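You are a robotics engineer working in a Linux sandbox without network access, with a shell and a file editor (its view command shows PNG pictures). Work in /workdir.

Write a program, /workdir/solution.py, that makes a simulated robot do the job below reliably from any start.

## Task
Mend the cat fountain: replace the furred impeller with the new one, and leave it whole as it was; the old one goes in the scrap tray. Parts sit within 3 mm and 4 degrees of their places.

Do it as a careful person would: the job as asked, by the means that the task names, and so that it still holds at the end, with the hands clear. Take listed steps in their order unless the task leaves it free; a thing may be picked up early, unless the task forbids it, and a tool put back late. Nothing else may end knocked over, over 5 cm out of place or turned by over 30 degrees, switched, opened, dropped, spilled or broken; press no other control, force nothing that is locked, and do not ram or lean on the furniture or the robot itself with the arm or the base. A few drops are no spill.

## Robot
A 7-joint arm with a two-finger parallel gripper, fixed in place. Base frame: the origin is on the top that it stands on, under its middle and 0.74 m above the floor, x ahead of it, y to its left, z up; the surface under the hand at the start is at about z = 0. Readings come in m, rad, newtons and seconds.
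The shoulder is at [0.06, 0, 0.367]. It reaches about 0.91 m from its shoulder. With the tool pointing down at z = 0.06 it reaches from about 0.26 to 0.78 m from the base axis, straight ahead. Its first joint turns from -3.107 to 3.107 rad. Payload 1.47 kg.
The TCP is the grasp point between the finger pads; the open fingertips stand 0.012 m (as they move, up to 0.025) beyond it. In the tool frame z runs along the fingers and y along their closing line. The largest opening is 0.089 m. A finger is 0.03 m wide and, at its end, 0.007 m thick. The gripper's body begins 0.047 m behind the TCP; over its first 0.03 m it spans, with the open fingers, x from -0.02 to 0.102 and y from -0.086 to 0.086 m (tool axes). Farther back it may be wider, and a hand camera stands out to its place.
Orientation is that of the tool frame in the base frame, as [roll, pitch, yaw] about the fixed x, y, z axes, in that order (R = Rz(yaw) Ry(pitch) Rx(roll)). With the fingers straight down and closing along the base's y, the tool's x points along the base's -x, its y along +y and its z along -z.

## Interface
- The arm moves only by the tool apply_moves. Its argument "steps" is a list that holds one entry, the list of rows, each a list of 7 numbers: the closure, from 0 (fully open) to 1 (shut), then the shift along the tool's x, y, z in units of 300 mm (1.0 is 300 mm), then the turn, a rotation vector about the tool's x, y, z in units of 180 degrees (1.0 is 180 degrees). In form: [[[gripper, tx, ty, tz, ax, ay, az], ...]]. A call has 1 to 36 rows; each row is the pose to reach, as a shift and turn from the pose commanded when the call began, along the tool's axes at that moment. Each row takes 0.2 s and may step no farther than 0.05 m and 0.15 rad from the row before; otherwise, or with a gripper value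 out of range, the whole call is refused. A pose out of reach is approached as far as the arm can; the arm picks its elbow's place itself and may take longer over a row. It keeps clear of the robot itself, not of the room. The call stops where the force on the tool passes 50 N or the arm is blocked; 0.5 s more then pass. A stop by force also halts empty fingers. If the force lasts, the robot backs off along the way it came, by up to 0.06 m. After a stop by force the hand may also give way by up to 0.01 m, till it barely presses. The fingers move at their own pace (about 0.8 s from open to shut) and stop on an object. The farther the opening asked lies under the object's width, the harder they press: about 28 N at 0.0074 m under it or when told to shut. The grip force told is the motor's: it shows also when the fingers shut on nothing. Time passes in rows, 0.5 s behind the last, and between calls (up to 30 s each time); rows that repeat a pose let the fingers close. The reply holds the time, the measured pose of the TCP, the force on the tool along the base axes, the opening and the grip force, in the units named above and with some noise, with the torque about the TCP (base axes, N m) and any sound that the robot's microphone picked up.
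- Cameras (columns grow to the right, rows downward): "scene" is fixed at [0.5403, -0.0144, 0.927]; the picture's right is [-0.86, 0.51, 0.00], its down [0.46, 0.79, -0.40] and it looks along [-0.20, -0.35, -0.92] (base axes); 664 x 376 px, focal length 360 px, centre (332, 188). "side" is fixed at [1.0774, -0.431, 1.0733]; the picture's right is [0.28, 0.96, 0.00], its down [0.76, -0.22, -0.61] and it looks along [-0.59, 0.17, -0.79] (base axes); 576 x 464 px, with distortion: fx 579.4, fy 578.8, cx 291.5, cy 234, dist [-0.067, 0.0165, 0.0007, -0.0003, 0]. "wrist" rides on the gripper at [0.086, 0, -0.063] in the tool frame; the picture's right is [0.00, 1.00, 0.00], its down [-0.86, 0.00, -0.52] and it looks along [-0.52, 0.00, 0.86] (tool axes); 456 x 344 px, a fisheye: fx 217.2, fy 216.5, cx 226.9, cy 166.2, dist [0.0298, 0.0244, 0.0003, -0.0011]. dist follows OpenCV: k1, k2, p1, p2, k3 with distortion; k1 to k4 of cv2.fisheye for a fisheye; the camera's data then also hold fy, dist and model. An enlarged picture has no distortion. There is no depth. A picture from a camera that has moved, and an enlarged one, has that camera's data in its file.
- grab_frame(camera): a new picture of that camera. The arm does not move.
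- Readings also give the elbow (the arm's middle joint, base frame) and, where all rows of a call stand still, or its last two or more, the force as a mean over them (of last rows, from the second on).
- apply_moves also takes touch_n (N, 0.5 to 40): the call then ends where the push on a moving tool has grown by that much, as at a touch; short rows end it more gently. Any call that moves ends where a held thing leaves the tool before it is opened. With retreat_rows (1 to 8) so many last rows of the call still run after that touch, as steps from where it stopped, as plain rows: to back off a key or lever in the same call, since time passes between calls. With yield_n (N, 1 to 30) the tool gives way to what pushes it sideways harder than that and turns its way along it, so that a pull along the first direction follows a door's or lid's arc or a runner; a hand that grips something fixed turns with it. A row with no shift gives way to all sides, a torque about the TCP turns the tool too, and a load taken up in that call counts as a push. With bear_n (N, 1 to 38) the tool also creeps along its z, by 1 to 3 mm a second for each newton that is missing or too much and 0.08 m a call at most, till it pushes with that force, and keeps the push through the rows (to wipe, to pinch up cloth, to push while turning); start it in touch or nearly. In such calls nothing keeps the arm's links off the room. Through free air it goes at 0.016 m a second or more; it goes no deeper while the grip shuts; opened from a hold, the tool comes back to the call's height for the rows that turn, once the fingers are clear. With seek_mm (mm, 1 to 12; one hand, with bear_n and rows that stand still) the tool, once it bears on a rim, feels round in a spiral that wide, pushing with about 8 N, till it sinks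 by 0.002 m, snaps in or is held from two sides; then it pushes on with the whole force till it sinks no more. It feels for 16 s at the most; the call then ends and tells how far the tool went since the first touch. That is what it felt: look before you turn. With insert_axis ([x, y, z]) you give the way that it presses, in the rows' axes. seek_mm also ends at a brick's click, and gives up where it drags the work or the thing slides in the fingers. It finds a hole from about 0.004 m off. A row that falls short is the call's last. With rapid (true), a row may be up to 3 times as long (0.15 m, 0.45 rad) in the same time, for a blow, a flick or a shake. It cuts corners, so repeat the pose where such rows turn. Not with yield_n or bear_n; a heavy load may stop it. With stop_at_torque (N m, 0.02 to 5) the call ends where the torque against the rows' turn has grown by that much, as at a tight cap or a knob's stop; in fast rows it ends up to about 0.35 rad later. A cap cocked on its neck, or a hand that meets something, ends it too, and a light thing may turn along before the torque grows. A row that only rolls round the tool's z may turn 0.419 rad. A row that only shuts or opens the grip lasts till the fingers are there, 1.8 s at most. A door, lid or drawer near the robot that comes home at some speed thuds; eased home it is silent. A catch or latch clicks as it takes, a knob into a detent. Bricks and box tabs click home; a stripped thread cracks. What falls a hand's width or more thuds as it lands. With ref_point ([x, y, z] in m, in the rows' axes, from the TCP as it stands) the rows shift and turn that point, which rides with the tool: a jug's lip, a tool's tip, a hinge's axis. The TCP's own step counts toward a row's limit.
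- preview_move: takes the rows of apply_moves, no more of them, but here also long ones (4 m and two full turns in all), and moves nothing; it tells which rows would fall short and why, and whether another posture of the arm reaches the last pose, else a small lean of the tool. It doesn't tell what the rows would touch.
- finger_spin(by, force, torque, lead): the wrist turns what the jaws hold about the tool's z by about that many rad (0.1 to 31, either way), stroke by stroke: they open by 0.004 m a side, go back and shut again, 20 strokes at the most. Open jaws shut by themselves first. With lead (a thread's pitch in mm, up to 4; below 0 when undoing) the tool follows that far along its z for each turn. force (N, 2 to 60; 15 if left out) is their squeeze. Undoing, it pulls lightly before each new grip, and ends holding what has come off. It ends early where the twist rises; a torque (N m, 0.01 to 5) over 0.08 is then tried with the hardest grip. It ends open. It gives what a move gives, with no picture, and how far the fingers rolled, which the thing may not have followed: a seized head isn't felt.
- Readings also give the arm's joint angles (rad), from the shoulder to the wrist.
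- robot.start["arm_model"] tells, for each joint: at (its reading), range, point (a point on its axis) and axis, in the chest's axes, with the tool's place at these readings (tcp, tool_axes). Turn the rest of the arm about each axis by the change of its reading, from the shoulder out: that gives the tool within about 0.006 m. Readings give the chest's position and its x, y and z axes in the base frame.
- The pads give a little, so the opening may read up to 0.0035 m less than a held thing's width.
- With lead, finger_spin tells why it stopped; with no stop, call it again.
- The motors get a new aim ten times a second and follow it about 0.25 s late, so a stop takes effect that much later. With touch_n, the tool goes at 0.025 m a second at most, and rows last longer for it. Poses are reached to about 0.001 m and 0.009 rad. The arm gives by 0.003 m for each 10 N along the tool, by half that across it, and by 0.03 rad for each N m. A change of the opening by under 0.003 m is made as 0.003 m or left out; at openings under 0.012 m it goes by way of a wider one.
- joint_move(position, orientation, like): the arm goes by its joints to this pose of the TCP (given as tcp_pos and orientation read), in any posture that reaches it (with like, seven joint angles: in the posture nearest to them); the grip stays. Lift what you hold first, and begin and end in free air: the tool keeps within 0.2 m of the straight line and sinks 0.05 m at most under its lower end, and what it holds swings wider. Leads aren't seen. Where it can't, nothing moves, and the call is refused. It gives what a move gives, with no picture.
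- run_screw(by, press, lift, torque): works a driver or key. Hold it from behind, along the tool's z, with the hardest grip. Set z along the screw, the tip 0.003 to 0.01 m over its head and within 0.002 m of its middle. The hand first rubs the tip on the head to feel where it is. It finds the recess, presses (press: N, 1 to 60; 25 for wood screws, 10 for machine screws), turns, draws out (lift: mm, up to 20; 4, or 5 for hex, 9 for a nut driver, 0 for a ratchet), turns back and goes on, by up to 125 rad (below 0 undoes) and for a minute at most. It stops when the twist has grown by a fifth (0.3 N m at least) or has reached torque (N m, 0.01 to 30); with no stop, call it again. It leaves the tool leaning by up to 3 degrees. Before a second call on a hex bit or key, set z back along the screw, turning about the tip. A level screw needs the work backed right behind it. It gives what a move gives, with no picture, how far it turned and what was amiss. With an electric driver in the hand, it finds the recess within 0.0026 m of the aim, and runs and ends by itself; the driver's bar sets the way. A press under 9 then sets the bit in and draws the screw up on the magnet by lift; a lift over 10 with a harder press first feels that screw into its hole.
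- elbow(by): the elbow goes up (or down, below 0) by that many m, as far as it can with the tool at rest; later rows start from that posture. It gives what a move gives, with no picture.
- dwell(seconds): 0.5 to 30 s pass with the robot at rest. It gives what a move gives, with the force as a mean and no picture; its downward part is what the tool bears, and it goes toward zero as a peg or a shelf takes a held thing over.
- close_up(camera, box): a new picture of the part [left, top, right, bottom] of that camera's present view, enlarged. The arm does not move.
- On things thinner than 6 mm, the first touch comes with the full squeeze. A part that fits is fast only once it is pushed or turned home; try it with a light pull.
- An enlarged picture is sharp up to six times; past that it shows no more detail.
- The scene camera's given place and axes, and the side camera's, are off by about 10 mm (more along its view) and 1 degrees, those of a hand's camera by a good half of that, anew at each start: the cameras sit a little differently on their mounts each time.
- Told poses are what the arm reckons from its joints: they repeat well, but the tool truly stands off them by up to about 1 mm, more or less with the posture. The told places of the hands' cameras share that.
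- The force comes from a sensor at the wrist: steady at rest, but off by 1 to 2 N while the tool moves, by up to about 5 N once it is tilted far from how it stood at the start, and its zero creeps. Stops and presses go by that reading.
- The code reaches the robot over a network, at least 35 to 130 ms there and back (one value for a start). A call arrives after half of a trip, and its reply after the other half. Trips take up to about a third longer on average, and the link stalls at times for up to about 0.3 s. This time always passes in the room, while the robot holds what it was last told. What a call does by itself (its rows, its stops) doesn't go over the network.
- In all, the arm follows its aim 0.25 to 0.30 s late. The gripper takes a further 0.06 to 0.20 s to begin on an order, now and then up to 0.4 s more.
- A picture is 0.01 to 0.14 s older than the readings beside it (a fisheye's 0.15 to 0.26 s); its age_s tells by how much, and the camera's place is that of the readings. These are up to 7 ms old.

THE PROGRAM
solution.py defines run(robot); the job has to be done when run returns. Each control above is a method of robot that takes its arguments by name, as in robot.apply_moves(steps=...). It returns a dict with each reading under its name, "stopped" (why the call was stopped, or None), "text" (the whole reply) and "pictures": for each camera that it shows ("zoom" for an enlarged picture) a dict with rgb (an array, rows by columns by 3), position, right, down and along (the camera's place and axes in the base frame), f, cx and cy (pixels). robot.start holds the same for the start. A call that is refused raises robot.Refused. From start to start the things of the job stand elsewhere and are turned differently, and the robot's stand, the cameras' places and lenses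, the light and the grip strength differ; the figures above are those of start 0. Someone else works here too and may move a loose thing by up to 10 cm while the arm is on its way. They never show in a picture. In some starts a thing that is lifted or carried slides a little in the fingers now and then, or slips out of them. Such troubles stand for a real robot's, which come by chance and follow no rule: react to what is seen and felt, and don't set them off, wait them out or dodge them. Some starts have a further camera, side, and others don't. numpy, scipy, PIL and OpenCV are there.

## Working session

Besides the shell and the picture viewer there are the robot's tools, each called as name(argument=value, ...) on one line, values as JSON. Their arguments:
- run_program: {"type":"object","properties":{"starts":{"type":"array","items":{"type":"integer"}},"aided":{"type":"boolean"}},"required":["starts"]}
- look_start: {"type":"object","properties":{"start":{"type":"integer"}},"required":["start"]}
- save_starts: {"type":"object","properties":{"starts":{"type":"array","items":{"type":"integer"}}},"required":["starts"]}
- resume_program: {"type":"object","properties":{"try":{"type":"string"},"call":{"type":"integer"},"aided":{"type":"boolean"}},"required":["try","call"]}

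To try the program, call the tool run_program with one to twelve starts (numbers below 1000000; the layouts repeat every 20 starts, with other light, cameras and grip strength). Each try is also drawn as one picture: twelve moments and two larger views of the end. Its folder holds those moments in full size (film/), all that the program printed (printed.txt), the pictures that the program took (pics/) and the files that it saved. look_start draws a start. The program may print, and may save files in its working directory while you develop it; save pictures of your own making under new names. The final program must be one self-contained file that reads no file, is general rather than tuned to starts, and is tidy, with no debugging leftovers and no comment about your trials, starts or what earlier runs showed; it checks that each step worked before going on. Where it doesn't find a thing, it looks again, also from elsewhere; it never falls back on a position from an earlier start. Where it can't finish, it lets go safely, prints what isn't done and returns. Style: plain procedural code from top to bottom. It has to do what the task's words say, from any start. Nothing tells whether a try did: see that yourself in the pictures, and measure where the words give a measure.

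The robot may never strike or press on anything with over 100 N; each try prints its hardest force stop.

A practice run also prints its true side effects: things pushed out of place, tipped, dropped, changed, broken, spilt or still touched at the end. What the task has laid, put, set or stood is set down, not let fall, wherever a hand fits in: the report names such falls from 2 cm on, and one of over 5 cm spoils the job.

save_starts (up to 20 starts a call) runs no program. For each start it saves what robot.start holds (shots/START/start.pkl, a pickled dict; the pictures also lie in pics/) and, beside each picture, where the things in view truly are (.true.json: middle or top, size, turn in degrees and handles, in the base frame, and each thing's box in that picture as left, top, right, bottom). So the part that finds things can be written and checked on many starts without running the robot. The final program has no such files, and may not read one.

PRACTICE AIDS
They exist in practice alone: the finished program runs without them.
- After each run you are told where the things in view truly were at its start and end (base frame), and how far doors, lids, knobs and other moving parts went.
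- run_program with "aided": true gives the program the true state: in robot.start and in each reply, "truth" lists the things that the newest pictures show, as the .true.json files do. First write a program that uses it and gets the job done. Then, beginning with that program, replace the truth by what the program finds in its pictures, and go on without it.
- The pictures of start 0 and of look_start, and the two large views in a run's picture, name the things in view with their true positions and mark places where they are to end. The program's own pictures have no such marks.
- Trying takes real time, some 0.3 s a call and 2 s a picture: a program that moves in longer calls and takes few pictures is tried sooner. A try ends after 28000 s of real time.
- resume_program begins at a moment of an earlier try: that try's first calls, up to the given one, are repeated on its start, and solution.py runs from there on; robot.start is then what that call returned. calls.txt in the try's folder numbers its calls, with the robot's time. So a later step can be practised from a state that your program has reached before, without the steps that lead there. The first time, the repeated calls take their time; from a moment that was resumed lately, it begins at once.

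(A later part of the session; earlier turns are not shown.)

```bash
cd /workdir && cat fin/f_bench.py fin/g_plan.py
```

```text
# ---------------------------------------------------------------- the bench

def colours(view):
    """Brightness, warmth and greenness of a view's pixels."""
    return cv2.GaussianBlur(view['log'], (0, 0), 1.2) @ np.float32([[0, 0.6, -1], [1, 0.4, 1], [0, -1, 0]])


def glaring(view):
    """Mask of the pixels that are too bright to tell their colour."""
    return np.all(cv2.blur(view['rgb'], (3, 3)) > [246, 212, 150], axis=2) & (view['open'] > 0)


def wood_colour(views, places):
    """Lines for the warmth and greenness of the bench by its brightness, from places that are mostly bare."""
    seen = []
    for view in views:
        pixels = project(view, places)
        pixels = np.round(pixels[sample(view['open'] * ~glaring(view), pixels, 0) > 0]).astype(int)
        seen.append(colours(view)[pixels[:, 1], pixels[:, 0]])
    seen = np.vstack(seen)
    light = np.stack([np.ones(len(seen)), seen[:, 0]], axis=1)
    miss = seen[:, 1:] - np.median(seen[:, 1:], axis=0)
    for tolerance in (0.08, 0.06, 0.05, 0.04):
        near = np.abs(miss).max(axis=1) < tolerance
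        lines = np.linalg.lstsq(light[near], seen[near, 1:], rcond=None)[0]
        miss = seen[:, 1:] - light @ lines
    return lines


def bare_wood(view, lines):
    """Mask of the pixels that show the bare bench."""
    colour, unknown = colours(view), (view['open'] == 0) | glaring(view)
    warm, green = np.moveaxis(colour[..., 1:] - lines[0] - colour[..., :1] * lines[1], -1, 0)
    shade = np.clip(np.percentile(colour[..., 0], 70) - colour[..., 0], 0, 1)
    likely = ((warm > -0.035 - 0.6 * shade * abs(lines[1, 0])) & (warm < 0.12 + 0.2 * shade)
              & (np.abs(green) < 0.04 + 0.04 * shade))
    labels = np.where(likely, cv2.GC_PR_FGD, cv2.GC_PR_BGD).astype(np.uint8)
    labels[unknown | (np.abs(green) > 0.15) | (warm < -0.25)] = cv2.GC_BGD
    layers = np.dstack([colour[..., 0] * 60 - 120, warm * 400 + 128, green * 400 + 128]) * ~unknown[..., None]
    if np.sum(labels == cv2.GC_PR_FGD) > 100:
        cv2.grabCut(np.clip(layers, 0, 255).astype(np.uint8), labels, None, np.zeros((1, 65)), np.zeros((1, 65)), 2,
                    cv2.GC_INIT_WITH_MASK)
    return labels == cv2.GC_PR_FGD


def find_front(cells, evidence, R):
    """How far places lie behind the bench's front edge: the straight step in each camera's evidence for bench top."""
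    best = (-np.inf, None)
    for turn in rot_z(np.arange(-0.6, 0.6, 0.01)) @ R:
        ahead = (cells - where['pump'][0]) @ turn[:, 0]
        rows, score = np.clip(np.round(ahead / CELL).astype(int), 0, 60).ravel(), 0
        for votes, weight in zip(evidence, (2, 1)):
            total, count = (np.convolve(np.bincount(rows, layer.ravel(), 61), np.ones(4), 'valid')[1:-1]
                            for layer in (votes, votes != 0))
            mean = total / (count + 1)
            score = score + weight * (mean[:-4] - mean[4:]) * np.minimum(count[:-4], count[4:])
        if score.max() > best[0]:
            best = score.max(), (score.argmax() + 5) * CELL - ahead
    return best[1]


def through_wood(views, bare, known, cells):
    """Where some view shows bare wood or glare through the cells, and the views' vote for bench top under them."""
    lines, free, votes = wood_colour(views, bare), np.zeros(GRID, bool), []
    for view in views:
        pixels, wood = project(view, cells), np.uint8(bare_wood(view, lines) | glaring(view))
        wood = cv2.morphologyEx(wood, cv2.MORPH_CLOSE, np.ones((2, 2)))
        free |= sample(cv2.erode(wood, np.ones((3, 3))), pixels, 0) > 0
        votes.append(sample((2.0 * wood - 1) * without(view, known)['open'], pixels[:, :, 0], 0))
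    return free, np.sum(votes, axis=0) / np.maximum(np.count_nonzero(votes, axis=0), 1)


def find_leaflet(views, foot):
    """The pose of the leaflet's lower edge: where a leaning board of its size shows the same print in all views."""
    points, prints = block(*[np.arange(-0.55, 0.55, 0.007)] * 2, np.arange(0.025, 0.25, 0.007)), []
    for view in views:
        grey = view['log'][..., 1]
        detail = np.tanh(15 * (cv2.GaussianBlur(grey, (0, 0), 1.2) - cv2.GaussianBlur(grey, (0, 0), 2.4)))
        prints.append(sample(detail * cv2.erode(view['open'], np.ones((7, 7))), project(view, foot + points), 0))
    agreement = np.sum(prints, axis=0) ** 2 - np.sum(np.square(prints), axis=0)
    strong = (np.abs(agreement) > 1) & (radial(foot + points) > 0.2)
    points, agreement = points[strong], np.sign(agreement[strong]) * np.abs(agreement[strong]) ** 0.5
    best, step = (0.2, None), 0.005
    for R in rot_z(np.arange(0, 2 * np.pi, 0.015)):
        x, y, z = (points @ R).T
        row, column = np.round(np.array([x + z * LEAFLET_SLOPE, y]) / step).astype(int) + 200
        votes = np.bincount(row * 400 + column, agreement, 400 ** 2).reshape(400, 400)[:185]
        sharp = np.tanh((cv2.blur(votes, (3, 3)) - cv2.blur(votes, (3, 11))) / 8)
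        score = cv2.blur(sharp, (round(LEAFLET_WIDTH / step) + 3, 1))
        if score.max() > best[0]:
            row, column = np.unravel_index(score.argmax(), score.shape)
            best = score.max(), (foot + R @ [(row - 200) * step, (column - 200) * step, 0], R)
    if best[1] is None:
        raise Stuck('the leaflet was not found')
    return best[1]


def known_bodies(but=None):
    """The basin and the things whose places are known, as convex bodies."""
    basin = where['pump'][0] + drum((BASIN_RADIUS + 0.005, 0), (BASIN_RADIUS + 0.005, 0.08))
    return [basin, *(corners_of(name, pose) for name, pose in where.items() if name != but)]


def map_bench(views):
    """Map the bench top, and the clutter on it: a place is free where some view shows wood or leaflet through it."""
    foot = where['pump'][0]
    corner = (foot - CELL * (np.array(GRID) // 2)) * FLAT
    cells = corner + CELL * np.moveaxis(np.indices(GRID), 0, -1)
    known = ROBOT + known_bodies()
    edge, R = find_leaflet([without(view, known) for view in views], foot)
    face = edge + np.array([[-z * LEAFLET_SLOPE, y, z] for z in (0, LEAFLET_HEIGHT)
                            for y in np.linspace(-1, 1, 9) * (LEAFLET_WIDTH / 2 + 0.005)]) @ R.T
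    x, y, z = np.moveaxis((cells - edge) @ R, -1, 0)
    ahead, beside = x + z * LEAFLET_SLOPE, np.abs(y) - LEAFLET_WIDTH / 2
    bare = np.vstack([foot * FLAT + arc(radius, 0.0, count=150) for radius in (0.12, 0.135, 0.15, 0.17)]
                     + [edge + block(np.linspace(-0.15, 0.03, 20), (-0.27, -0.25, 0.25, 0.27), [0]) @ R.T])
    masked, pixels = [without(view, [face]) for view in views], [project(view, cells) for view in views]
    free, evidence = through_wood(masked, bare, known, cells)
    _, scene_evidence = through_wood([without(world['scene'], [face])], bare, known, cells)
    from_front = find_front(cells[:, :, 0], (evidence, scene_evidence), R)
    for view, rest, at in zip(views, masked, pixels):
        free |= (sample(view['open'] - rest['open'], at, 0) > 0) & (ahead > 0)
    patches, _ = ndimage.label(ndimage.binary_opening(free[..., 0] & (from_front > 0) & (from_front < BENCH_DEPTH)))
    top = np.zeros(GRID[:2], np.uint8)
    paint(top, np.argwhere(patches == 1 + np.bincount(patches.ravel())[1:].argmax())[:, ::-1], 1)
    inland = ndimage.distance_transform_edt(top) * CELL

    # Things stand where they hide the bench top from two views or more; they block the room under them.
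    seen, hiding = np.zeros(GRID, int), np.zeros(GRID, int)
    for view, at in zip(masked, pixels):
        shown, eye = sample(without(view, known)['open'], at, 0), view['position']
        behind = eye + (cells - eye) * (eye[2] / (eye[2] - cells[..., 2:]))
        seen += shown
        hiding += shown * (sample(inland, (behind - corner)[..., 1::-1] / CELL, 0) > 0.015)
    solid = ndimage.binary_opening(~free & (hiding > 1) & ((beside > 0.04) | (ahead > 0.07)), np.ones((2, 2, 2)))
    pieces, _ = ndimage.label(
        ~free & (seen > 0) & (ndimage.distance_transform_edt(~solid.any(axis=2)) * CELL < 0.04)[..., None])
    blocked = np.isin(pieces, pieces[..., :10][solid[..., :10]])
    blocked = np.logical_or.accumulate(blocked[..., ::-1], axis=2)[..., ::-1] | (radial(cells) < 0.08)

    # The leaflet leans back towards the wall, which runs along the bench's edge and has a sill.
    blocked |= (ahead < 0.006) & (x > -0.24) & (beside < 0.012)
    blocked = np.pad(blocked, ((0, 0), (0, 0), (0, 8))) | (from_front > BENCH_DEPTH - 0.06)[..., None]
    distance = ndimage.distance_transform_edt(~blocked) - ndimage.distance_transform_edt(blocked)
    world.update(corner=corner, inland=inland, leaflet=face, clutter=(distance - np.sign(distance) / 2) * CELL)


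def on_bench(points):
    """Which points lie over the bench top and within the arm's reach."""
    inland = sample(world['inland'], (points - world['corner'])[..., 1::-1] / CELL, 0)
    return (inland > 0) & (radial(points) > 0.16) & (radial(points) < 0.85)


def floor_at(points, ignore=()):
    """Height of what a thing would rest on at some points: the bench, the basin, the pump, the tray or a flat part."""
    from_axis = apart(points, where['pump'][0])
    floors = [BASIN_FLOOR * (from_axis < BASIN_BORE), PARTS['new impeller']['seat'] * (from_axis < 0.005)]
    for name, (foot, R) in where.items():
        if name == 'tray' and name not in ignore:
            floors.append(TRAY_FLOOR * np.all(np.abs((points - foot) @ R[:, :2]) < TRAY_INSIDE, axis=-1))
        elif name in DISCS and name not in ignore and tilt(R) < 0.1:
            floors.append((foot[2] + PARTS[name]['floor']) * (apart(points, foot) < PARTS[name]['radius']))
    return np.max(floors, axis=0)


def clutter_gap(points):
    """Distance of points from what stands about on the bench."""
    return ndimage.map_coordinates(world['clutter'], np.moveaxis((points - world['corner']) / CELL, -1, 0),
                                   order=1, mode='nearest')


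def things_gap(points, ignore=()):
    """Distance of points from the robot's stand, the basin, the tray and the parts."""
    gaps = [joint_gap(*np.moveaxis(np.maximum(STAND_LOW - points, points - STAND_HIGH), -1, 0)),
            cylinder_gap(points, where['pump'], BASIN_RADIUS + 0.002, BASIN_HEIGHT, BASIN_BORE)]
    for name, pose in where.items():
        part = PARTS[name]
        if name == 'tray':
            across = np.abs((points - pose[0]) @ pose[1][:, :2])
            wall = np.maximum((across - TRAY_OUTSIDE).max(axis=-1), (TRAY_INSIDE - across).min(axis=-1))
            gaps.append(joint_gap(wall, points[..., 2] - part['height']))
        elif name not in ignore:
            gaps += [cylinder_gap(points, pose, part['radius'], part['body']),
                     cylinder_gap(points, pose, part['width'] / 2, part['height'])]
    return np.min(gaps, axis=0)


# ---------------------------------------------------------------- planning

def hand_points(width):
    """Points on the outside of the hand, in tool axes."""
    half, end = width / 2, fingertip(width)
    points = []
    for side in (-1, 1):
        for x in (-0.015, 0.0, 0.015):
            points += [(x, side * (half + out), end - back)
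                       for out, back in ((0, 0), (0.008, 0), (0.012, 0.025), (0.024, 0.04), (0.034, 0.06))]
            points += [(x * 1.3, side * (half + 0.042), z) for z in (-0.05, -0.08)]
        points += [(x, side * 0.018, z) for x in (0.07, 0.102) for z in (-0.047, -0.08)]
        points += [(x, side * 0.05, z) for x in (-0.038, 0.038) for z in (-0.065, -0.10, -0.14)]
        points += [(-0.062, side * 0.022, z) for z in (-0.09, -0.13)]
    points += [(0.086, 0.0, -0.045), (0.06, 0.0, -0.085), (0.04, 0.0, -0.06), (-0.04, 0.0, -0.06)]
    points += [(0.052 * np.cos(a), 0.052 * np.sin(a), z) for a in np.arange(8) * np.pi / 4 for z in (-0.17, -0.22)]
    return np.array(points)


def part_points(name):
    """Points on the outside of a part, in its own axes."""
    part = PARTS[name]
    rims = [(part['radius'] * share, 0.0) for share in (0.25, 0.5, 0.75, 1)]
    rims += [(part['radius'], part['body']), (part['width'] / 2, part['height'])]
    return np.vstack([arc(radius, z, count=21)[1:] for radius, z in rims])


def carried(width):
    """Points on the hand and on what it holds, in tool axes."""
    if not arm['held']:
        return hand_points(width)
    foot, R = arm['grasp']
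    return np.vstack([hand_points(PARTS[arm['held']]['width']), foot + part_points(arm['held']) @ R.T])


def wrist_point(p, R):
    """Where the forearm ends, for tool poses in rows."""
    z = R[..., 2]
    out = p - 0.247 * z - SHOULDER
    out = out - z * np.sum(out * z, axis=-1, keepdims=True)
    return p - 0.247 * z - 0.076 * out / np.linalg.norm(out, axis=-1, keepdims=True)


def stretch(p, R):
    return np.linalg.norm(wrist_point(p, R) - SHOULDER, axis=-1)


def awkwardness(p, R):
    """Grows as the wrist nears its stop, and as the tool lines up with the forearm. Infinite out of reach."""
    to_wrist, span = wrist_point(p, R) - SHOULDER, stretch(p, R)
    bend = np.arccos(np.clip((span ** 2 + 0.3512 ** 2 - 0.2977 ** 2) / (2 * span * 0.3512), -1, 1))
    dip = np.arcsin(-to_wrist[..., 2] / span) + bend + 0.2226
    out = to_wrist * FLAT / np.linalg.norm(to_wrist * FLAT, axis=-1, keepdims=True)
    forearm = out * np.cos(dip)[..., None] - UP * np.sin(dip)[..., None]
    kink = np.arccos(np.clip(np.sum(forearm * R[..., 2], axis=-1), -1, 1))
    roll = wrap(facing(R) - bearing(p))
    cost = 0.1 * roll ** 2 + 5 * np.maximum(0.35 - kink, 0) + 20 * np.maximum(span - 0.62, 0)
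    return np.where((span > 0.15) & (span < 0.639) & (np.abs(roll) < 2.5), cost, np.inf)


def room(p, R, local, ignore=()):
    """Least distances of points of the tool from the known things and from the clutter, for tool poses in rows."""
    points = p[..., None, :] + local @ np.swapaxes(R, -1, -2)
    wrist = wrist_point(p, R)[..., None, :]
    forearm = wrist + (SHOULDER + 0.25 * UP - wrist) * np.array([[0.0], [0.15], [0.3]])
    return [np.minimum(gap(points).min(axis=-1), gap(forearm).min(axis=-1) - 0.055)
            for gap in (lambda at: things_gap(at, ignore), clutter_gap)]


def ground_cost(p, R, width, floor=0.0):
    lowest = p[..., 2] + (R[..., 2, :] @ hand_points(width).T).min(axis=-1) - floor
    return np.where(lowest > 0.0018, 200 * np.maximum(0.007 - lowest, 0), np.inf)


def pose_cost(p, R, width, ignore):
    """How unwelcome tool poses in rows are, together with the way down to them."""
    p, R = np.broadcast_arrays(p[..., None], R)
    p = p[..., 0]
    cost = np.maximum(awkwardness(p, R), awkwardness(p + 0.06 * UP, R))
    cost += ground_cost(p, R, width, floor_at(p, ignore))
    fine = np.isfinite(cost)
    things, clutter = np.minimum(*(room(p[fine] + rise * UP, R[fine], hand_points(width), ignore) for rise in (0, 0.06)))
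    cost[fine] += np.interp(things, (-0.003, 0.003, 0.02), (20, 1.7, 0), np.inf) + 80 * np.maximum(0.03 - clutter, 0)
    return cost


def tool_for(pose, grasp):
    """The tool poses that hold a part at some poses. grasp is the part's pose in tool axes."""
    R = pose[1] @ grasp[1].T
    return pose[0] - R @ grasp[0], R


def grasps(name):
    """Ways to hold a part, up to a turn about its axis, each with a cost."""
    part, found = PARTS[name], []
    end = fingertip(part['width'])
    for lean in np.arange(-5, 6) * 0.1:
        R = tool_down(0.0, lean)
        tcp = UP * (part['tip'] + 0.015 * abs(np.sin(lean))) - R[:, 2] * end
        found.append((6 * abs(lean) + 8 * max(abs(lean) - 0.2, 0), (-R.T @ tcp, R.T)))
    if 'waist' in part and tilt(where[name][1]) > 0.3:
        for lean, aside, depth in block(np.arange(-24, 24) * np.pi / 24, (-0.009, 0, 0.009), (0.011, 0.007, 0.004)):
            R = tool_down(0.0, lean)
            tcp = UP * part['waist'] - R @ [aside, 0, end - depth + 0.003 * max(-np.cos(lean), 0)]
            if abs(lean) > 0.3:
                found.append((4 + 0.5 * abs(lean) + 40 * abs(aside) - 120 * depth, (-R.T @ tcp, R.T)))
    return found


def on_axis(place):
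    """The things that stand one over the other at a place."""
    return [name for name, (foot, R) in where.items() if apart(foot, place) < 0.012 and tilt(R) < 0.1]


def room_for(name, feet, ignore):
    """How much room is left around a part that stands at some places."""
    free = np.min([np.minimum(clutter_gap(feet + z * UP), things_gap(feet + z * UP, ignore))
                   for z in np.arange(0, 0.11, 0.02)], axis=0)
    for foot, size in [*world['avoid'], (where['pump'][0], BASIN_RADIUS), (where['tray'][0], TRAY_INSIDE[0])]:
        free = np.minimum(free, apart(feet, foot) - size)
    return free - PARTS[name]['radius']


def bench_spots(name):
    """Free places for a part on the bench, or on a flat part that is needed later, and their costs."""
    radius, fountain = PARTS[name]['radius'], where['pump'][0]
    cells = np.argwhere(world['inland'] > max(0.8 * radius, 0.05))
    feet, inland = world['corner'] + CELL * np.pad(cells, ((0, 0), (0, 1))), world['inland'][tuple(cells.T)]
    free = room_for(name, feet, [name])
    on_the_way = np.min([clutter_gap(fountain + share * (feet - fountain) + 0.13 * UP)
                         for share in np.linspace(0, 1, 12)], axis=0)
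    costs = (2 * apart(feet, fountain) + 10 * np.maximum(np.abs(radial(feet) - 0.495) - 0.165, 0)
             + 10 * np.maximum(0.1 - inland, 0) + 100 * np.maximum(0.025 - free, 0)
             + 15 * np.maximum(radius + 0.01 - on_the_way, 0))
    if 'waist' in PARTS[name]:
        costs += 15 * np.maximum(0.08 - free, 0)
    usable = np.flatnonzero((free > 0.012) & (radial(feet) < 0.78) & (cells % 2 == 0).all(axis=1))
    best = usable[np.argsort(costs[usable])[:120]]
    feet, costs = list(feet[best]), list(costs[best])
    for below in STACK[STACK.index(name) + 1:-1] if name in STACK[1:] else ():
        foot, R = where[below]
        pile, top = on_axis(foot), foot + PARTS[below]['height'] * UP
        if (below not in seated and tilt(R) < 0.1 and all(where[other][0][2] <= foot[2] for other in pile)
                and room_for(name, top[None], [name, *pile])[0] > 0.006):
            feet.append(top)
            costs.append(1.6)
    return np.reshape(feet, (-1, 3)), np.array(costs)


def tray_spots():
    foot, R = where['tray']
    local = block(np.linspace(-0.024, 0.024, 5), (-0.01, 0.0, 0.01), [0.0])
    return foot * FLAT + local @ R.T + TRAY_FLOOR * UP, 20 * np.linalg.norm(local, axis=1)


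def resting(name, R):
    """Where a part's foot is when it rests on the origin in a rotation."""
    return -UP * corners_of(name, (np.zeros(3), R))[:, 2].min()


def best_end(name, grasp, R, spots):
    """The cheapest pose for a held part at one of some spots, turned at will about the upright, and its cost."""
    feet, costs = spots
    if not len(feet):
        return np.inf, None
    feet, turns = feet + (resting(name, R) if tilt(R) > 0.1 else 0), rot_z(np.arange(24) * np.pi / 12) @ R
    ignore = [name, *(other for foot in feet if foot[2] > 0.02 and tilt(R) < 0.1 for other in on_axis(foot))]
    width = PARTS[name]['width'] + 0.016
    cost = pose_cost(*tool_for((feet[:, None], turns), grasp), width, ignore) + costs[:, None]
    if 0.3 < tilt(R) < 2.5:    # a lying part is to be gripped again, from the side of its top
        again = rot_z(np.arctan2(-turns[:, 1, 2], -turns[:, 0, 2])) @ tool_down(0.0, 0.8)
        cost += np.minimum(pose_cost(feet[:, None] * FLAT + 0.03 * UP - 0.015 * again[..., 2], again, width, ignore), 8)
    spot, turn = np.unravel_index(cost.argmin(), cost.shape)
    return cost[spot, turn], (feet[spot], turns[turn])


def seat_of(name):
    return where['pump'][0] + PARTS[name]['seat'] * UP


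def opening_for(name):
    """The opening with which the fingers go around a part; a fallen one may lie in a tight place."""
    return PARTS[name]['width'] + (0.01 if tilt(where[name][1]) > 0.8 else 0.02)


def plan(name, goal):
    """How to take a part to its seat, the tray or the bench: the grasp, and the part's pose at the end."""
    part, (foot, R) = PARTS[name], where[name]
    width, fallen = opening_for(name), tilt(R) > 0.3
    spins = np.arange(60) * np.pi / 30 + (np.arctan2(R[2, 1], R[2, 0]) if tilt(R) > 0.1 else 0)
    ribbing = 0.3 * (1 + np.cos(part['ribs'] * (spins + np.pi / 2))) if 'ribs' in part and not fallen else 0
    tilts = [(0.0, 0.0)]
    if fallen and 'waist' in part and goal != 'seat':
        tilts += [(cost * (goal != 'tray'), angle)
                  for cost, angle in ((8.0, -1.4), (8.0, 1.4), (14.0, -2.0), (14.0, 2.0), (30.0, np.pi))]
    options = []
    for cost, grasp in grasps(name):
        tools = tool_for((foot, R @ rot_z(spins)), grasp)
        taking = cost + ribbing + 3 * np.abs(tools[1][:, 2, 1]) + pose_cost(*tools, width, [name, *on_axis(foot)])
        taking += 10 * screened(tools[0] + tools[1] @ CAMERA, middle_of(name, (foot, R)))
        for extra, angle in tilts:
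            tipped = rot([0.0, angle, 0.0])
            least = taking.min() + extra + ground_cost(*tool_for((resting(name, tipped) * (angle != 0), tipped), grasp), width)
            if np.isfinite(least):
                options.append((least, grasp, taking + extra, tipped))
    best = (15.0 if goal == 'seat' else np.inf, None, None, None)
    if goal != 'seat':
        spots = tray_spots() if goal == 'tray' else bench_spots(name)
    for count, (least, grasp, taking, tipped) in enumerate(sorted(options, key=lambda option: option[0])):
        if least > best[0] - 0.3 or (count > 12 and best[1]):
            break
        if goal == 'seat':
            yaws = world['yaw'][name] + np.arange(6) * np.pi / 3 * (name == 'new impeller')
            turns = rot_z(np.add.outer(yaws, spins).ravel())
            cost = pose_cost(*tool_for((seat_of(name), turns), grasp), width, [name, *seated]) + np.tile(taking, 6)
            cost, spin, end = cost.min(), spins[cost.argmin() % 60], (seat_of(name), turns[cost.argmin()])
        else:
            cost, end = best_end(name, grasp, tipped, spots)
            cost, spin = cost + taking.min(), spins[taking.argmin()]
        if cost < best[0]:
            best = (cost, grasp, rot_z(-spin), end)
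    cost, grasp, back, end = best
    if grasp is None:
        return None
    note('plan', name, goal, 'cost %.2f lean %.2f' % (cost, tilt(-grasp[1])), end[0].round(3), 'tilt %.1f' % tilt(end[1]))  #DEBUG
    return (grasp[0], grasp[1] @ back), (end[0], end[1] @ back)


def shun(place):
    """Keep parts off a place for the rest of this step, unless the trouble was only that the part slipped out."""
    if holding() or not arm['held']:
        world['avoid'].append((place, 0.02))


def travel(p, R, width=None):
    """Go up as far as needed, across, and down to a tool pose."""
    start, local, routes = (arm['p'], arm['R']), carried(max(arm['width'], width or 0)), []
    for level in np.arange(min(start[0][2], p[2]), 0.45, 0.01):
        a, b = ((place * FLAT + max(place[2], level) * UP, turn) for place, turn in (start, (p, R)))
        places, turns = map(np.array, zip(a, *swing(a, b, 30)))
        ground = places[:, 2] + (turns[:, 2] @ local.T).min(axis=1)
        from_ends = np.minimum(apart(places, a[0]), apart(places, b[0]))
        short = 0.0
        for gap, wanted in zip([*room(places, turns, local), ground], (0.016, 0.03, 0.035 if arm['held'] else 0.1)):
            ends = np.maximum(min(gap[0], gap[-1]) - 0.002, 0.005)
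            short += max(np.max(np.minimum(wanted, ends + from_ends) - gap), 0.0)
        if stretch(places, turns).max() < 0.646 or not routes:
            routes.append((round(short, 3), level, a, b))
        if short < 0.0005:
            break
    short, level, a, b = min(routes, key=lambda route: route[:2])
    note('travel level %.3f short %.3f' % (level, short))  #DEBUG
    fine = a[0][2] < start[0][2] + 0.001 or move(a[0], rest=0)
    arm['width'] = width or arm['width']
    if b[0][2] < p[2] + 0.001:
        fine = fine and sweep_to(p, R)
    else:
        fine = fine and follow(glide(a, b)) and move(p, rest=2, touch_n=5)
    if not fine:
        shun(p)
        shift_up(0.02, touch_n=10)
        raise Again('the arm did not get through')
    raise_elbow()
    catch_up()
```

```bash
cd /workdir && cat fin/h_look.py fin/i_job.py
```

```text
# ---------------------------------------------------------------- looking

def look(around=None):
    """A view from the wrist camera, enlarged if the given points take up little of its picture."""
    tool, box = measured(), None
    if around is not None:
        first = arm['robot'].start
        turn = tool[1] @ Rotation.from_euler('xyz', first['orientation']).as_matrix().T
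        camera = dict(first['pictures']['wrist'], **{'on hand': True})
        camera.update({axis: turn @ camera[axis] for axis in ('right', 'down', 'along')},
                      position=tool[0] + turn @ (camera['position'] - np.array(first['tcp_pos'])))
        pixels, size = project(camera, around), np.array(camera['rgb'].shape[1::-1])
        half = max(np.ptp(pixels, axis=0).max() / 2, 38)
        if half < 115:
            middle = np.clip((pixels.min(axis=0) + pixels.max(axis=0)) / 2, half, size - half)
            box = [*(middle - half).tolist(), *(middle + half).tolist()]
    if box:
        reply = arm['robot'].close_up(camera='wrist', box=box)
    else:
        reply = arm['robot'].grab_frame(camera='wrist')
    store(reply, 'zoom' if box else 'wrist')  #DEBUG
    return make_view(reply['pictures']['zoom' if box else 'wrist'], tool, arm['reply']['grip_width'])


def patch(middle, half, step, heights):
    """A grid of places around one."""
    steps = np.arange(-half, half + step / 2, step)
    return block(middle[0] + steps, middle[1] + steps, heights)


def overview(foot):
    """Views of the bench from high up around the fountain."""
    way, out, views = bearing(foot), min(radial(foot), 0.55), []
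    rise()
    for place in ((out, -0.15, 0.4), (out + 0.02, 0.0, 0.45), (out, 0.15, 0.4),
                  (0.3, 0.15, 0.2), (0.26, 0.0, 0.1), (0.3, -0.15, 0.2)):
        sweep_to(*lookout(way, *place))
        views.append(look())
    return views


def find_fountain():
    """Look over the part of the bench that the scene camera shows. Gives the dish's pose."""
    scene = world['scene']
    way = bearing(np.array(scene['position']) - np.array(scene['along']) * scene['position'][2] / scene['along'][2])
    for aside in (0.0, 0.4, -0.4):
        untwist(way + aside)
        views = [look()]
        places = patch(arm['p'], 0.6, 0.01, [0.079])
        for middle in standing_out('dish', views, places[radial(places) > 0.25], 6):
            pose, support = recognise('dish', views, middle, 0)
            note('fountain', pose[0].round(3), 'sup %.2f' % support)  #DEBUG
            if support > 0.3:
                return pose
    raise Stuck('the fountain was not found')


def survey():
    """Find the fountain, and from it how the wrist camera sits on its mount. Gives views of the bench."""
    for _ in range(3):
        world['mount'] = np.zeros(6)
        foot, R = find_fountain()
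        way, near = bearing(foot), []
        p = foot - rot_z(way) @ [max(radial(foot) - 0.66, 0), 0, 0] + 0.115 * UP
        sweep_to(p + 0.12 * UP, tool_down(way + 2.1))
        for roll in (2.1, 0.7, -0.7, -2.1):
            move(p, tool_down(way + roll), rest=2)
            near.append(look())
        raise_elbow()
        far = overview(foot)
        middle = np.median([recognise('dish', [view], foot + 0.013 * UP, 0)[0][0] for view in near], axis=0)
        dish, spread = (middle * FLAT + PARTS['dish']['seat'] * UP, R), [0.01, 0.01, 0.0002, 0.004, 0.004, 0.1]
        for views, reach in ((near, 0.016), (near, 0.008), (near + far, 0.006), (near + far, 0.004)):
            dish, support = fit('dish', views, dish, spread, reach=reach, mount_spread=1)
        note('CALIB', (world['mount'] * 1000).round(1), 'sup %.2f' % support, off('dish', dish))  #DEBUG
        if support > 0.4:
            seated[:] = ['pump', 'old impeller', *STACK]
            where.update({name: (dish[0] * FLAT + PARTS[name]['seat'] * UP, rot_z(heading(dish[1]))) for name in seated})
            return far
    raise Stuck('the fountain is not seen well enough')


def views_of(place, size):
    """Two views of a place, near enough for a thing of that size, from where there is room for the arm."""
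    way, out, views = bearing(place), np.clip(radial(place), 0.3, 0.62), []
    near = SHOULDER * FLAT + rot_z(way) @ [out, 0, place[2] + 0.08 + size]
    slant = rot_z(way) @ rot([0, -np.clip(2.5 * (radial(place) - out), -0.3, 0.45), 0])
    turns = [slant @ tool_down(roll) for roll in (-0.7, 0.7, -2.1, 2.1)]
    for R in sorted(turns, key=lambda turn: size < 0.05 and screened(near + turn @ CAMERA, place))[:2]:
        inward = (where['pump'][0] - near) * FLAT
        points = np.array([near + share * inward + rise * UP for share in (0, 0.25, 0.5) for rise in np.arange(12) * 0.02])
        things, clutter = room(points, np.array([R] * len(points)), hand_points(OPENING))
        worth = np.minimum(clutter, 0.03) + 10 * np.minimum(things, 0.025) - 0.1 * np.linalg.norm(points - near, axis=1)
        with suppress(Again):
            travel(points[worth.argmax()], R, OPENING)
        views.append(look(place + block(*[(-size - 0.012, size + 0.012)] * 3)))
    return views


def record(name, pose):
    """Note where a thing is, resting on what is under it. A seated part tells where the whole fountain is."""
    foot, R = pose
    if name in where:    # of the turns that look alike, take the one nearest to the last
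        turn, fold = heading(R.T @ where[name][1]), PARTS[name]['fold']
        R = R @ rot_z(turn - (wrap(turn, 2 * np.pi / fold) if fold else 0))
    where[name], level = (foot, R), tilt(R) < 0.1
    if name in seated and abs(foot[2] - PARTS[name]['seat']) < 0.008 and level:
        where.update({other: (foot * FLAT + PARTS[other]['seat'] * UP, rot_z(heading(where[other][1])))
                      for other in seated})
        return
    if name in seated:
        seated.remove(name)
    gap = afloat(name, pose)
    if abs(gap) < 0.008 and (level or name not in DISCS):
        where[name] = foot - gap * UP, rot_z(heading(R)) if level else R


def distractions(name):
    """Convex bodies to mask in a search: parts that lean on a flat one, or whatever an impeller could be taken for."""
    others = {other: pose for other, pose in where.items() if other not in (name, 'pump', 'tray')}
    if name in DISCS:
        return [corners_of(other, pose) for other, pose in others.items() if tilt(pose[1]) > 0.1]
    return [foot + drum(*((PARTS[other]['width'] / 2, z) for z in (0, PARTS[other]['height']))) @ R.T
            for other, (foot, R) in others.items() if 'impeller' in name]


def search(name, views=None):
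    """Find a thing anywhere on the bench, however it lies."""
    part, fountain = PARTS[name], where['pump'][0]
    last = middle_of(name, where[name]) if name in where else fountain
    standing = name in ('pump', 'tray')
    most_tilt = 0 if standing else 1.3 if name in DISCS else np.pi
    heights = part['height'] / 2 + np.arange(0, 0.001 if standing else 0.1, 0.012)
    for attempt in range(3):
        places = patch(last, 0.55 if views or attempt else 0.25, 0.005, heights)
        places, hidden = places[on_bench(places)], [*ROBOT, world['leaflet'], *distractions(name)]
        views = views or (overview(fountain) if attempt else views_of(last * FLAT, 0.13))
        if name in where and attempt != 1:
            places = places[clutter_gap(places) > 0.01]
            hidden += known_bodies(name)[1:] if name in DISCS else []
        spots = standing_out(name, [without(view, hidden) for view in views], places, 4)
        best = (None, 0.0)
        for middle in [last * FLAT + 0.03 * UP] * (name in DISCS and not attempt) + spots:
            close = [without(view, distractions(name)) for view in views_of(middle, part['radius'] + 0.01)]
            best = max(best, recognise(name, close, middle, most_tilt), key=lambda result: result[1])
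            note('search', name, middle.round(3), 'best %.2f' % best[1], best[0] and off(name, best[0]))  #DEBUG
            if best[1] > 0.65:
                break
        if best[1] > 0.45:
            return record(name, best[0])
        views = None
    raise Stuck(f'the {name} was not found')


def held_pose():
    p, R = measured()
    return p + R @ arm['grasp'][0], R @ arm['grasp'][1]


def pieces_of(name, pose):
    return [pose[0] + corners @ pose[1].T for _, corners in SHAPES[name]]


def confirm(name, view=None):
    """Measure a thing where it is thought to be, and the riser if the thing is on it. Gives how far off it was."""
    foot, R = where[name]
    view = view or look(surroundings(name, where[name]))
    if arm['held']:
        view = without(view, pieces_of(arm['held'], held_pose()))
    above = [piece for other in on_axis(foot) if where[other][0][2] > foot[2] + 0.005 and name != 'tray'
             for piece in pieces_of(other, where[other])]
    spread = [0.008, 0.008, 0.0004, 0.01, 0.01, 0.3] if tilt(R) < 0.1 else [0.002, 0.002, 0.002, 0.05, 0.05, 0.1]
    pose, support = refit(name, [without(view, above)], (foot, R), spread, R)
    note('confirm', name, 'sup %.2f' % support, 'moved', ((pose[0] - foot) * 1000).round(1), off(name, pose))  #DEBUG
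    if support < 0.45:
        raise Again(name)
    record(name, pose)
    if name in seated and name in DISCS:
        riser, support = fit('riser', [view], (seat_of('riser'), np.eye(3)), [0.002, 0.002, 0, 0, 0, 0], reach=0.003)
        note('riser sup %.2f' % support, ((riser[0] - seat_of('riser')) * 1000).round(1), off('cover', (riser[0] - 0.073 * UP, riser[1])))  #DEBUG
        if support > 0.45:
            where['pump'] = riser[0] * FLAT, riser[1]
    return np.linalg.norm(middle_of(name, pose) - middle_of(name, (foot, R)))


def surroundings(name, pose):
    """Points around a thing, with a margin."""
    corners = corners_of(name, pose)[::5]
    return np.vstack([corners + shift for shift in 0.01 * np.vstack([np.eye(3), -np.eye(3)])])


# ---------------------------------------------------------------- handling

def top_near(place):
    """Height of the highest thing that a part at a place has to be lifted off or lowered onto."""
    tops = [corners_of(name, pose)[:, 2].max() for name, pose in where.items()
            if apart(pose[0], place) < PARTS[name]['radius'] + 0.02]
    return max(tops + [BASIN_HEIGHT if apart(place, where['pump'][0]) < BASIN_RADIUS + 0.03 else 0.0])


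def over(p, R, place, local):
    """A place straight over p at which some points of the tool clear what stands at a place."""
    return p + UP * max(top_near(place) + 0.012 - (p + local @ R.T)[:, 2].min(), 0.0)


def let_go():
    """Open the fingers and lift them clear."""
    name = arm['held']
    where[name], arm['held'] = held_pose(), None
    set_fingers(PARTS[name]['width'] + 0.016)
    back = arm['p'] - 0.03 * arm['R'][:, 2]
    move(back, rest=0)
    move(over(back, arm['R'], where[name][0], hand_points(arm['width'])), rest=2)


def choose(name, goal):
    """A grasp and an end pose for a part, and their goal: the bench, if it needs a new grip on the way to its own."""
    choice = plan(name, goal)
    if goal != 'bench' and (not choice or (goal == 'seat' and tilt(-choice[0][1]) > 0.35 and not world['regripped'])):
        detour = plan(name, 'bench')
        if detour:
            return *detour, 'bench'
    if choice:
        return *choice, goal
    if not world['avoid']:
        raise Stuck(f'there is no way to move the {name}')
    world['avoid'].clear()
    return choose(name, goal)


def approach(name, goal):
    """Bring the open fingers around a part. Gives the pose that it is to end in, and the goal it can go to."""
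    width = opening_for(name)
    for _ in range(4):
        (grasp, end, goal), before = choose(name, goal), where[name]
        p, R = tool_for(before, grasp)
        travel(over(p - 0.03 * R[:, 2], R, before[0], hand_points(width)), R, width)
        shift = confirm(name)
        turn = before[1].T @ where[name][1]
        if shift < 0.006 and tilt(turn) < 0.1 and (abs(heading(turn)) < 0.1 or 'ribs' not in PARTS[name]):
            break
    waist = np.array([0, 0, PARTS[name].get('waist', 0.0)])
    p = p + where[name][0] + where[name][1] @ waist - before[0] - before[1] @ waist
    if not (move(p - 0.03 * R[:, 2], R, touch_n=4, rest=0) and move(p - 0.002 * R[:, 2], R, touch_n=4, rest=0)):
        shift_up(0.05)
        raise Again(name)
    settle(p, R)
    return (end[0], end[1] if goal == 'seat' else end[1] @ rot_z(heading(turn))), goal


def pick_up(name):
    """Grip the part between the fingers and lift it clear."""
    part, place = PARTS[name], where[name][0]
    try:
        if confirm(name) > 0.005:
            raise Again(name)
    except Again:
        move(over(arm['p'] + 0.03 * UP, arm['R'], place, hand_points(arm['width'])), touch_n=5)
        raise
    set_fingers(part['width'] - 0.012)
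    p, R = measured()
    foot, turn = where.pop(name)
    waist = R.T @ (foot + turn[:, 2] * part.get('waist', 0.0) - p)
    arm.update(held=name, grasp=(R.T @ (foot - p) - [0, waist[1], 0], R.T @ turn))
    if not holding() or abs(arm['reply']['grip_width'] - part['width']) > 0.005:
        let_go()
        raise Again(name)
    if name in seated:
        world['yaw'].setdefault(name, heading(turn))
        seated.remove(name)
        for _ in range(8 if name == 'cover' else 0):
            if not shift_up(0.001, rest=2) or heard('pop'):
                break
    if not move(over(arm['p'] + 0.015 * UP, R, place, carried(arm['width'])), touch_n=8) and holding():
        move(p, step=0.01, touch_n=8)
        let_go()
        raise Again(name)


def check_grasp(view):
    """See how the part sits between the fingers now."""
    name, (p, R), guess = arm['held'], measured(), held_pose()
    best = (guess, 0.45)
    for pitch, slide, _ in block((0.0, -0.2, 0.2, -0.4, 0.4), (0.0, 0.007, 0.014), [0]):
        turn = rot(R[:, 1] * pitch)
        seed = p + turn @ (guess[0] - p) - slide * UP, turn @ guess[1]
        best = max(best, refit(name, [view], seed, [0.001, 0.001, 0.003, 0.02, 0.1, 0.1], R), key=lambda result: result[1])
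        if best[1] > 0.58:
            break
    pose, support = best  #DEBUG
    note('in hand', name, 'sup %.2f' % support, 'slid', (R.T @ (middle_of(name, pose) - middle_of(name, guess)) * 1000).round(1), np.degrees(R.T @ Rotation.from_matrix(pose[1] @ guess[1].T).as_rotvec()).round(1), off(name, pose))  #DEBUG
    arm['grasp'] = R.T @ (best[0][0] - p), R.T @ best[0][1]


def height_over(p):
    return measured()[0][2] - p[2]


def lower(p):
    """Go down till the part touches, which it should at p. False if it meets nothing."""
    return not ((height_over(p) < 0.006 or move(p + 0.005 * UP, touch_n=4, rest=0))
                and move(p - 0.015 * UP, touch_n=2.5, step=0.0012))


def ease_in(p):
    """Get the part past a rim that it has met on its way down to p: by a firmer push, or by feeling for the way."""
    for _ in range(4):
        if height_over(p) < 0.002 or not holding():
            break
        note('PUSH from %.4f' % height_over(p))  #DEBUG
        if not shift_up(-0.005, touch_n=7, step=0.0012):
            break
        lower(p)
    if height_over(p) > 0.004 and holding():
        note('SEEK from %.4f' % height_over(p))  #DEBUG
        press(6, seek_mm=3)
    ease_off()


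def press(newtons, **options):
    follow([(arm['p'], arm['R'])] * 5, bear_n=newtons, insert_axis=(-arm['R'][2]).tolist(), **options)
    arm['p'], arm['R'] = measured()


def ease_off():
    """Back off till the hand hardly pushes."""
    for _ in range(8):
        push = force()
        if np.linalg.norm(push) < 2.5:
            break
        move(arm['p'] + push * [0.0001, 0.0001, 0.0003], rest=2)


def snap_home():
    """Press the cover on, harder and harder, till it snaps."""
    for newtons in (8, 14, 20, 26, 32, 38):
        press(newtons)
        if heard('snap'):
            ease_off()
            return True
    ease_off()
    return False


def put_down(end, goal):
    """Carry the held part over its place, lower it till it rests there, and let go."""
    name = arm['held']
    base = {'bench': None, 'tray': 'tray', 'seat': 'pump' if name == 'cover' else seated[-1]}[goal]
    in_sight = base and name not in DISCS
    p, R = tool_for(end, arm['grasp'])
    travel(over(p + 0.012 * UP, R, end[0], carried(arm['width'])) + 0.01 * UP, R)
    for attempt in range(2):
        if not holding():
            break
        view = look(np.vstack([surroundings(name, held_pose()), surroundings(base, where[base]) if base else end[0]]))
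        check_grasp(view)
        if in_sight:
            offset = end[0] - where[base][0]
            confirm(base, view)
            end = where[base][0] + offset, end[1]
        p, R = tool_for(end, arm['grasp'])
        hover = over(p + 0.012 * UP, R, end[0], carried(arm['width']))
        settle(hover, R)
        touched = lower(p)
        if touched and goal == 'seat':
            ease_in(p)
        note('SET', name, goal, '%.4f' % height_over(p))  #DEBUG
        down = touched and height_over(p) < (0.004 if goal == 'seat' else 0.006 + 0.014 * attempt)
        if down and holding() and ((name, goal) != ('cover', 'seat') or snap_home()):
            let_go()
            where[name] = where[name][0] * FLAT + end[0][2] * UP, end[1]
            if goal == 'seat':
                seated.append(name)
            return
        move(hover, step=0.01, rest=2, touch_n=10)
    shun(end[0])
    raise Again(base or name)


def put_aside():
    """Set the held part down wherever there is room for it, upright unless it is held lying."""
    name, R = arm['held'], held_pose()[1]
    _, end = best_end(name, arm['grasp'], R if tilt(R) > 0.8 else np.eye(3), bench_spots(name))
    if end is None:
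        raise Stuck(f'there is no room for the {name}')
    put_down(end, 'bench')


def arrived(name, goal):
    foot, R = where[name]
    if goal == 'seat':
        return name in seated
    if goal == 'tray':
        across = (middle_of(name, where[name]) - where['tray'][0]) @ where['tray'][1]
        return np.all(np.abs(across) < [*(TRAY_INSIDE - 0.004), 0.024])
    piled = any(abs(where[other][0][2] + PARTS[other]['height'] - foot[2]) < 0.003 for other in on_axis(foot))
    return tilt(R) < 0.1 and apart(foot, where['pump'][0]) > BASIN_RADIUS and (foot[2] < 0.004 or piled)


def recover(name, trouble):
    """After a mishap: empty the hand, and find again the part and whatever else was not where it should be."""
    if holding():
        put_aside()
    if arm['held']:
        where[name], arm['held'] = held_pose(), None
    if trouble not in PARTS:
        untwist(bearing(where['pump'][0]))
    if trouble in PARTS and trouble != name:
        search(trouble)
    else:
        search(name)


def bring(name, goal):
    """Take a part to the bench, the tray or its seat, and see that it is there."""
    trouble, world['regripped'] = None, False
    for _ in range(12):
        try:
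            if trouble:
                recover(name, trouble)
                trouble = None
            if arrived(name, goal):
                return
            if twisted():
                untwist(bearing(where['pump'][0]))
            end, next_goal = approach(name, goal)
            pick_up(name)
            if not holding():
                raise Again(name)
            pile = on_axis(end[0]) if next_goal == 'bench' else []
            put_down(end, next_goal)
            world['regripped'] = True
            shun(end[0])
            confirm(name)
            if pile and not arrived(name, 'bench'):
                raise Again(max(pile, key=lambda below: where[below][0][2]))
        except Again as mishap:
            trouble = name if arm['held'] and not holding() else str(mishap)
            note('AGAIN', name, goal, trouble)  #DEBUG
    raise Stuck(f'the {name} does not get to the {goal}')


def empty_hand():
    """Put down what the hand still holds: on a free place, or else on whatever is under it."""
    try:
        if holding():
            put_aside()
    except (Stuck, Again):
        if holding():
            shift_up(-arm['p'][2], touch_n=3)
            let_go()


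def run(robot):
    arm.update(robot=robot, reply=robot.start, width=OPENING, held=None)
    arm['p'], arm['R'] = measured()
    world.update(yaw={}, avoid=[], scene=make_view(robot.start['pictures']['scene']))
    where.clear()
    steps = [*((name, 'bench') for name in STACK[::-1]), ('old impeller', 'tray'),
             *((name, 'seat') for name in ('new impeller', *STACK))]
    try:
        views = survey()
        map_bench(views)
        search('tray', views)
        search('new impeller', views)
        map_bench(views)
        for name in ('dish', 'filter'):    # the spout must leave room for these
            world['avoid'] += [(foot, PARTS[name]['radius']) for foot in bench_spots(name)[0][:1]]
        while steps:
            bring(*steps[0])
            note('DONE', *steps[0], off(steps[0][0], where[steps[0][0]]))  #DEBUG
            world['avoid'].clear()
            world['yaw']['new impeller'] = world['yaw'].get('old impeller')
            steps.pop(0)
    except (Stuck, Again) as reason:
        print(f'Stopped: {reason}. Not done:', ', '.join(f'{name} to the {goal}' for name, goal in steps))
        empty_hand()
    rise()
    finish()  #DEBUG
```

```bash
cd /workdir && cat fin/z_debug.py fin/zz_drop.py fin/zz_moved.py ed.py lg.sh dl.sh t_fin.py
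```

```text
def dbg(*a):
    with open('log.txt','a') as f: print(*a,file=f)


def note(*a):
    dbg('[%.1f #%d]' % (arm['reply']['t'], DBG['shots'] - 1), *a)


def log(r):
    extra = [l for l in r['text'].split('\n') if l.split(':')[0] not in ('t','tcp_pos','orientation','ft_force','wrist_torque','grip_width','finger_force','joint angles','elbow','chest position','chest axes','mean force') and not l.startswith(('joints allow','stopped in'))]
    dbg('   .', r['t'], r['tcp_pos'], 'F', r.get('mean force', r['ft_force']), 'w', r['grip_width'], r['finger_force'], 'q', np.round(r['joint angles'], 1).tolist(), (r['stopped'] or '')[:60], *extra)


TRUE_NAMES = {'flower spout': 'spout', 'drinking dish': 'dish', 'carbon filter': 'filter', 'filter carrier': 'carrier', 'pump cover': 'cover', 'furred impeller': 'old impeller', 'new impeller': 'new impeller', 'fountain basin': 'basin'}
TRUTH = {}
DBG = dict(shots=0, seen=[])


def store(r, key):
    import pickle
    DBG['seen'] = []
    for t in (arm['robot'].start.get('truth', []) if not TRUTH else []) + r.get('truth', []):
        TRUTH[TRUE_NAMES.get(t['name'], t['name'])] = t; DBG['seen'].append(TRUE_NAMES.get(t['name'], t['name']))
    pic = dict(r['pictures'][key]); pic['rgb'] = cv2.imencode('.png', pic['rgb'])[1]
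    with open('shots.pkl', 'ab') as f:
        pickle.dump(dict(tag=key, pic=pic, truth=dict(TRUTH), seen=DBG['seen'], tool=measured(), w=arm['reply']['grip_width'], t=arm['reply']['t'], held=arm.get('held'), where=dict(where), mount=world['mount'].copy()), f)
    DBG['shots'] += 1


def off(name, pose):
    key = {'pump': 'basin', 'tray': 'scrap tray'}.get(name, name)
    if key not in TRUTH: return ''
    t = TRUTH[key]; c = middle_of(name, pose) - t['centre']
    if name == 'pump': c[2] = pose[0][2]
    fold = PARTS[name].get('ribs', PARTS[name]['fold'])
    y = np.degrees(wrap(heading(pose[1]) - np.radians(t['yaw'] + 18 * (name == 'spout')), 2 * np.pi / max(fold, 1))) if fold else 0
    return 'ERR%s [%.1f %.1f %.1f] yaw %.0f tilt %.0f/%s' % ('' if key in DBG['seen'] else '?', *(c * 1000), y, np.degrees(tilt(pose[1])), t.get('tilt'))


def finish():
    import pickle
    pickle.dump(dict(world), open('world.pkl', 'wb'))
    L = open('log.txt').read()
    print('t %.0f' % arm['reply']['t'], {k: L.count(k) for k in ('AGAIN', 'PUSH', 'SEEK', 'left the tool', 'search', 'REFUSED') if k in L})


_follow = follow
FAULT = {}


def follow(poses, **options):
    """Debug: let one part fall from the hand on the way."""
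    if not FAULT:
        rng = np.random.default_rng(int(arm['robot'].start['pictures']['wrist']['rgb'][::9, ::9].sum()))
        FAULT.update(rng=rng, todo=[(str(n), rng.uniform(0.05, 0.9), rng.uniform() < .5 and 'imp' not in n, rng.uniform() < .3) for n in rng.choice(DROP, NDROP, replace=False)])
        note('FAULTS', FAULT['todo'])
    for k, (n, share, back, lift) in enumerate(FAULT['todo']):
        if arm['held'] == n and back == ('new impeller' in seated) and (
                options.get('touch_n') == 8 if lift else not options and len(poses) > 3 and apart(poses[-1][0], arm['p']) > 0.08):
            FAULT['todo'].pop(k)
            _follow(poses[:max(1, int(share * len(poses)))])
            w = arm['width']; set_fingers(PARTS[n]['width'] + 0.008); _follow([(arm['p'], arm['R'])] * 2); set_fingers(w)
            note('DROPPED', n, arm['p'].round(3), 'lift' if lift else 'carry', 'back' if back else '')
            return False
    return _follow(poses, **options)


DROP, NDROP = ['spout', 'cover', 'old impeller', 'new impeller', 'carrier', 'filter', 'dish'], 2


_pick_up = pick_up
FAULT = {}


def approach(name, goal, _approach=approach):
    """Debug: the base of a pile is not where it is thought to be."""
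    if goal == 'bench' and name in ('filter', 'carrier') and not FAULT:
        rng = np.random.default_rng(int(arm['robot'].start['pictures']['wrist']['rgb'][::9, ::9].sum()))
        end = choose(name, goal)[1]; pile = on_axis(end[0])
        if pile and (name == 'carrier' or rng.uniform() < .6):
            keep = dict(where)
            for _ in range(50):
                d = rot_z(rng.uniform(0, 7)) @ [rng.uniform(.03, .09), 0, 0]
                where.update({n: (keep[n][0] + d, keep[n][1]) for n in pile})
                try:
                    if on_axis(choose(name, goal)[1][0]) == pile: break
                except Stuck: pass
            FAULT['d'] = d; note('DROPPED (base moved)', name, pile, d.round(3))
    return _approach(name, goal)
def sub(f,a,b):
    s=open('/workdir/fin/'+f).read(); assert s.count(a)>=1,(f,a); open('/workdir/fin/'+f,'w').write(s.replace(a,b))
def between(f,a,b,new):
    s=open('/workdir/fin/'+f).read(); i=s.index(a); j=s.index(b,i) if b else len(s); open('/workdir/fin/'+f,'w').write(s[:i]+new+s[j:])
#!/bin/bash
# usage: lg.sh START [pattern]
d=$(ls -d /workdir/runs/*_start$1 | tail -1); grep -v '^   \.' $d/log.txt | grep -E "${2:-.}" | sed 's/  */ /g' | cut -c1-${W:-170}
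#!/bin/bash
# compact log around mishaps: dl.sh START [max lines]
W=125 ./lg.sh $1 | grep -v -E 'travel level|riser sup|ELBOW' | awk '/DROPPED|AGAIN/{on=1} on{print} /DONE/{on=0}' | sed -E 's/ slid \[[^]]*\] \[[^]]*\]//; s/ moved \[[^]]*\]//; s/ yaw -?[0-9]+//; s/impeller/imp/g; s/^\[([0-9]+)\.[0-9] /[\1 /' | head -${2:-40}
import glob,sys,pickle,numpy as np
rows={}
for d in sorted(glob.glob('runs/0*_start*')):
    if int(d[5:8])<int(sys.argv[1]): continue
    try: L=open(d+'/log.txt').read()
    except: continue
    if 'DONE spout seat' not in L: continue
    S=[]
    with open(d+'/shots.pkl','rb') as h:
        while True:
            try: s=pickle.load(h); S.append((s['truth'],s['seen']))
            except EOFError: break
    for n in ('new impeller','cover','carrier','filter','dish','spout'):
        T=[t for t,seen in S if n in seen and 'basin' in seen][-1]
        o=(np.array(T[n]['centre'])-T['basin']['centre'])*1000
        rows.setdefault(n,[]).append((np.hypot(*o[:2]),o[2],T[n].get('tilt',0),d[5:]))
for n,r in rows.items():
    a=np.array([x[:3] for x in r]); print(n,len(r),'xy mean %.1f max %.1f'%(a[:,0].mean(),a[:,0].max()),'z',a[:,1].min().round(),a[:,1].max().round(),'tilt',a[:,2].max(),[(x[3],round(x[0],1)) for x in r if x[0]>2.1])
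```

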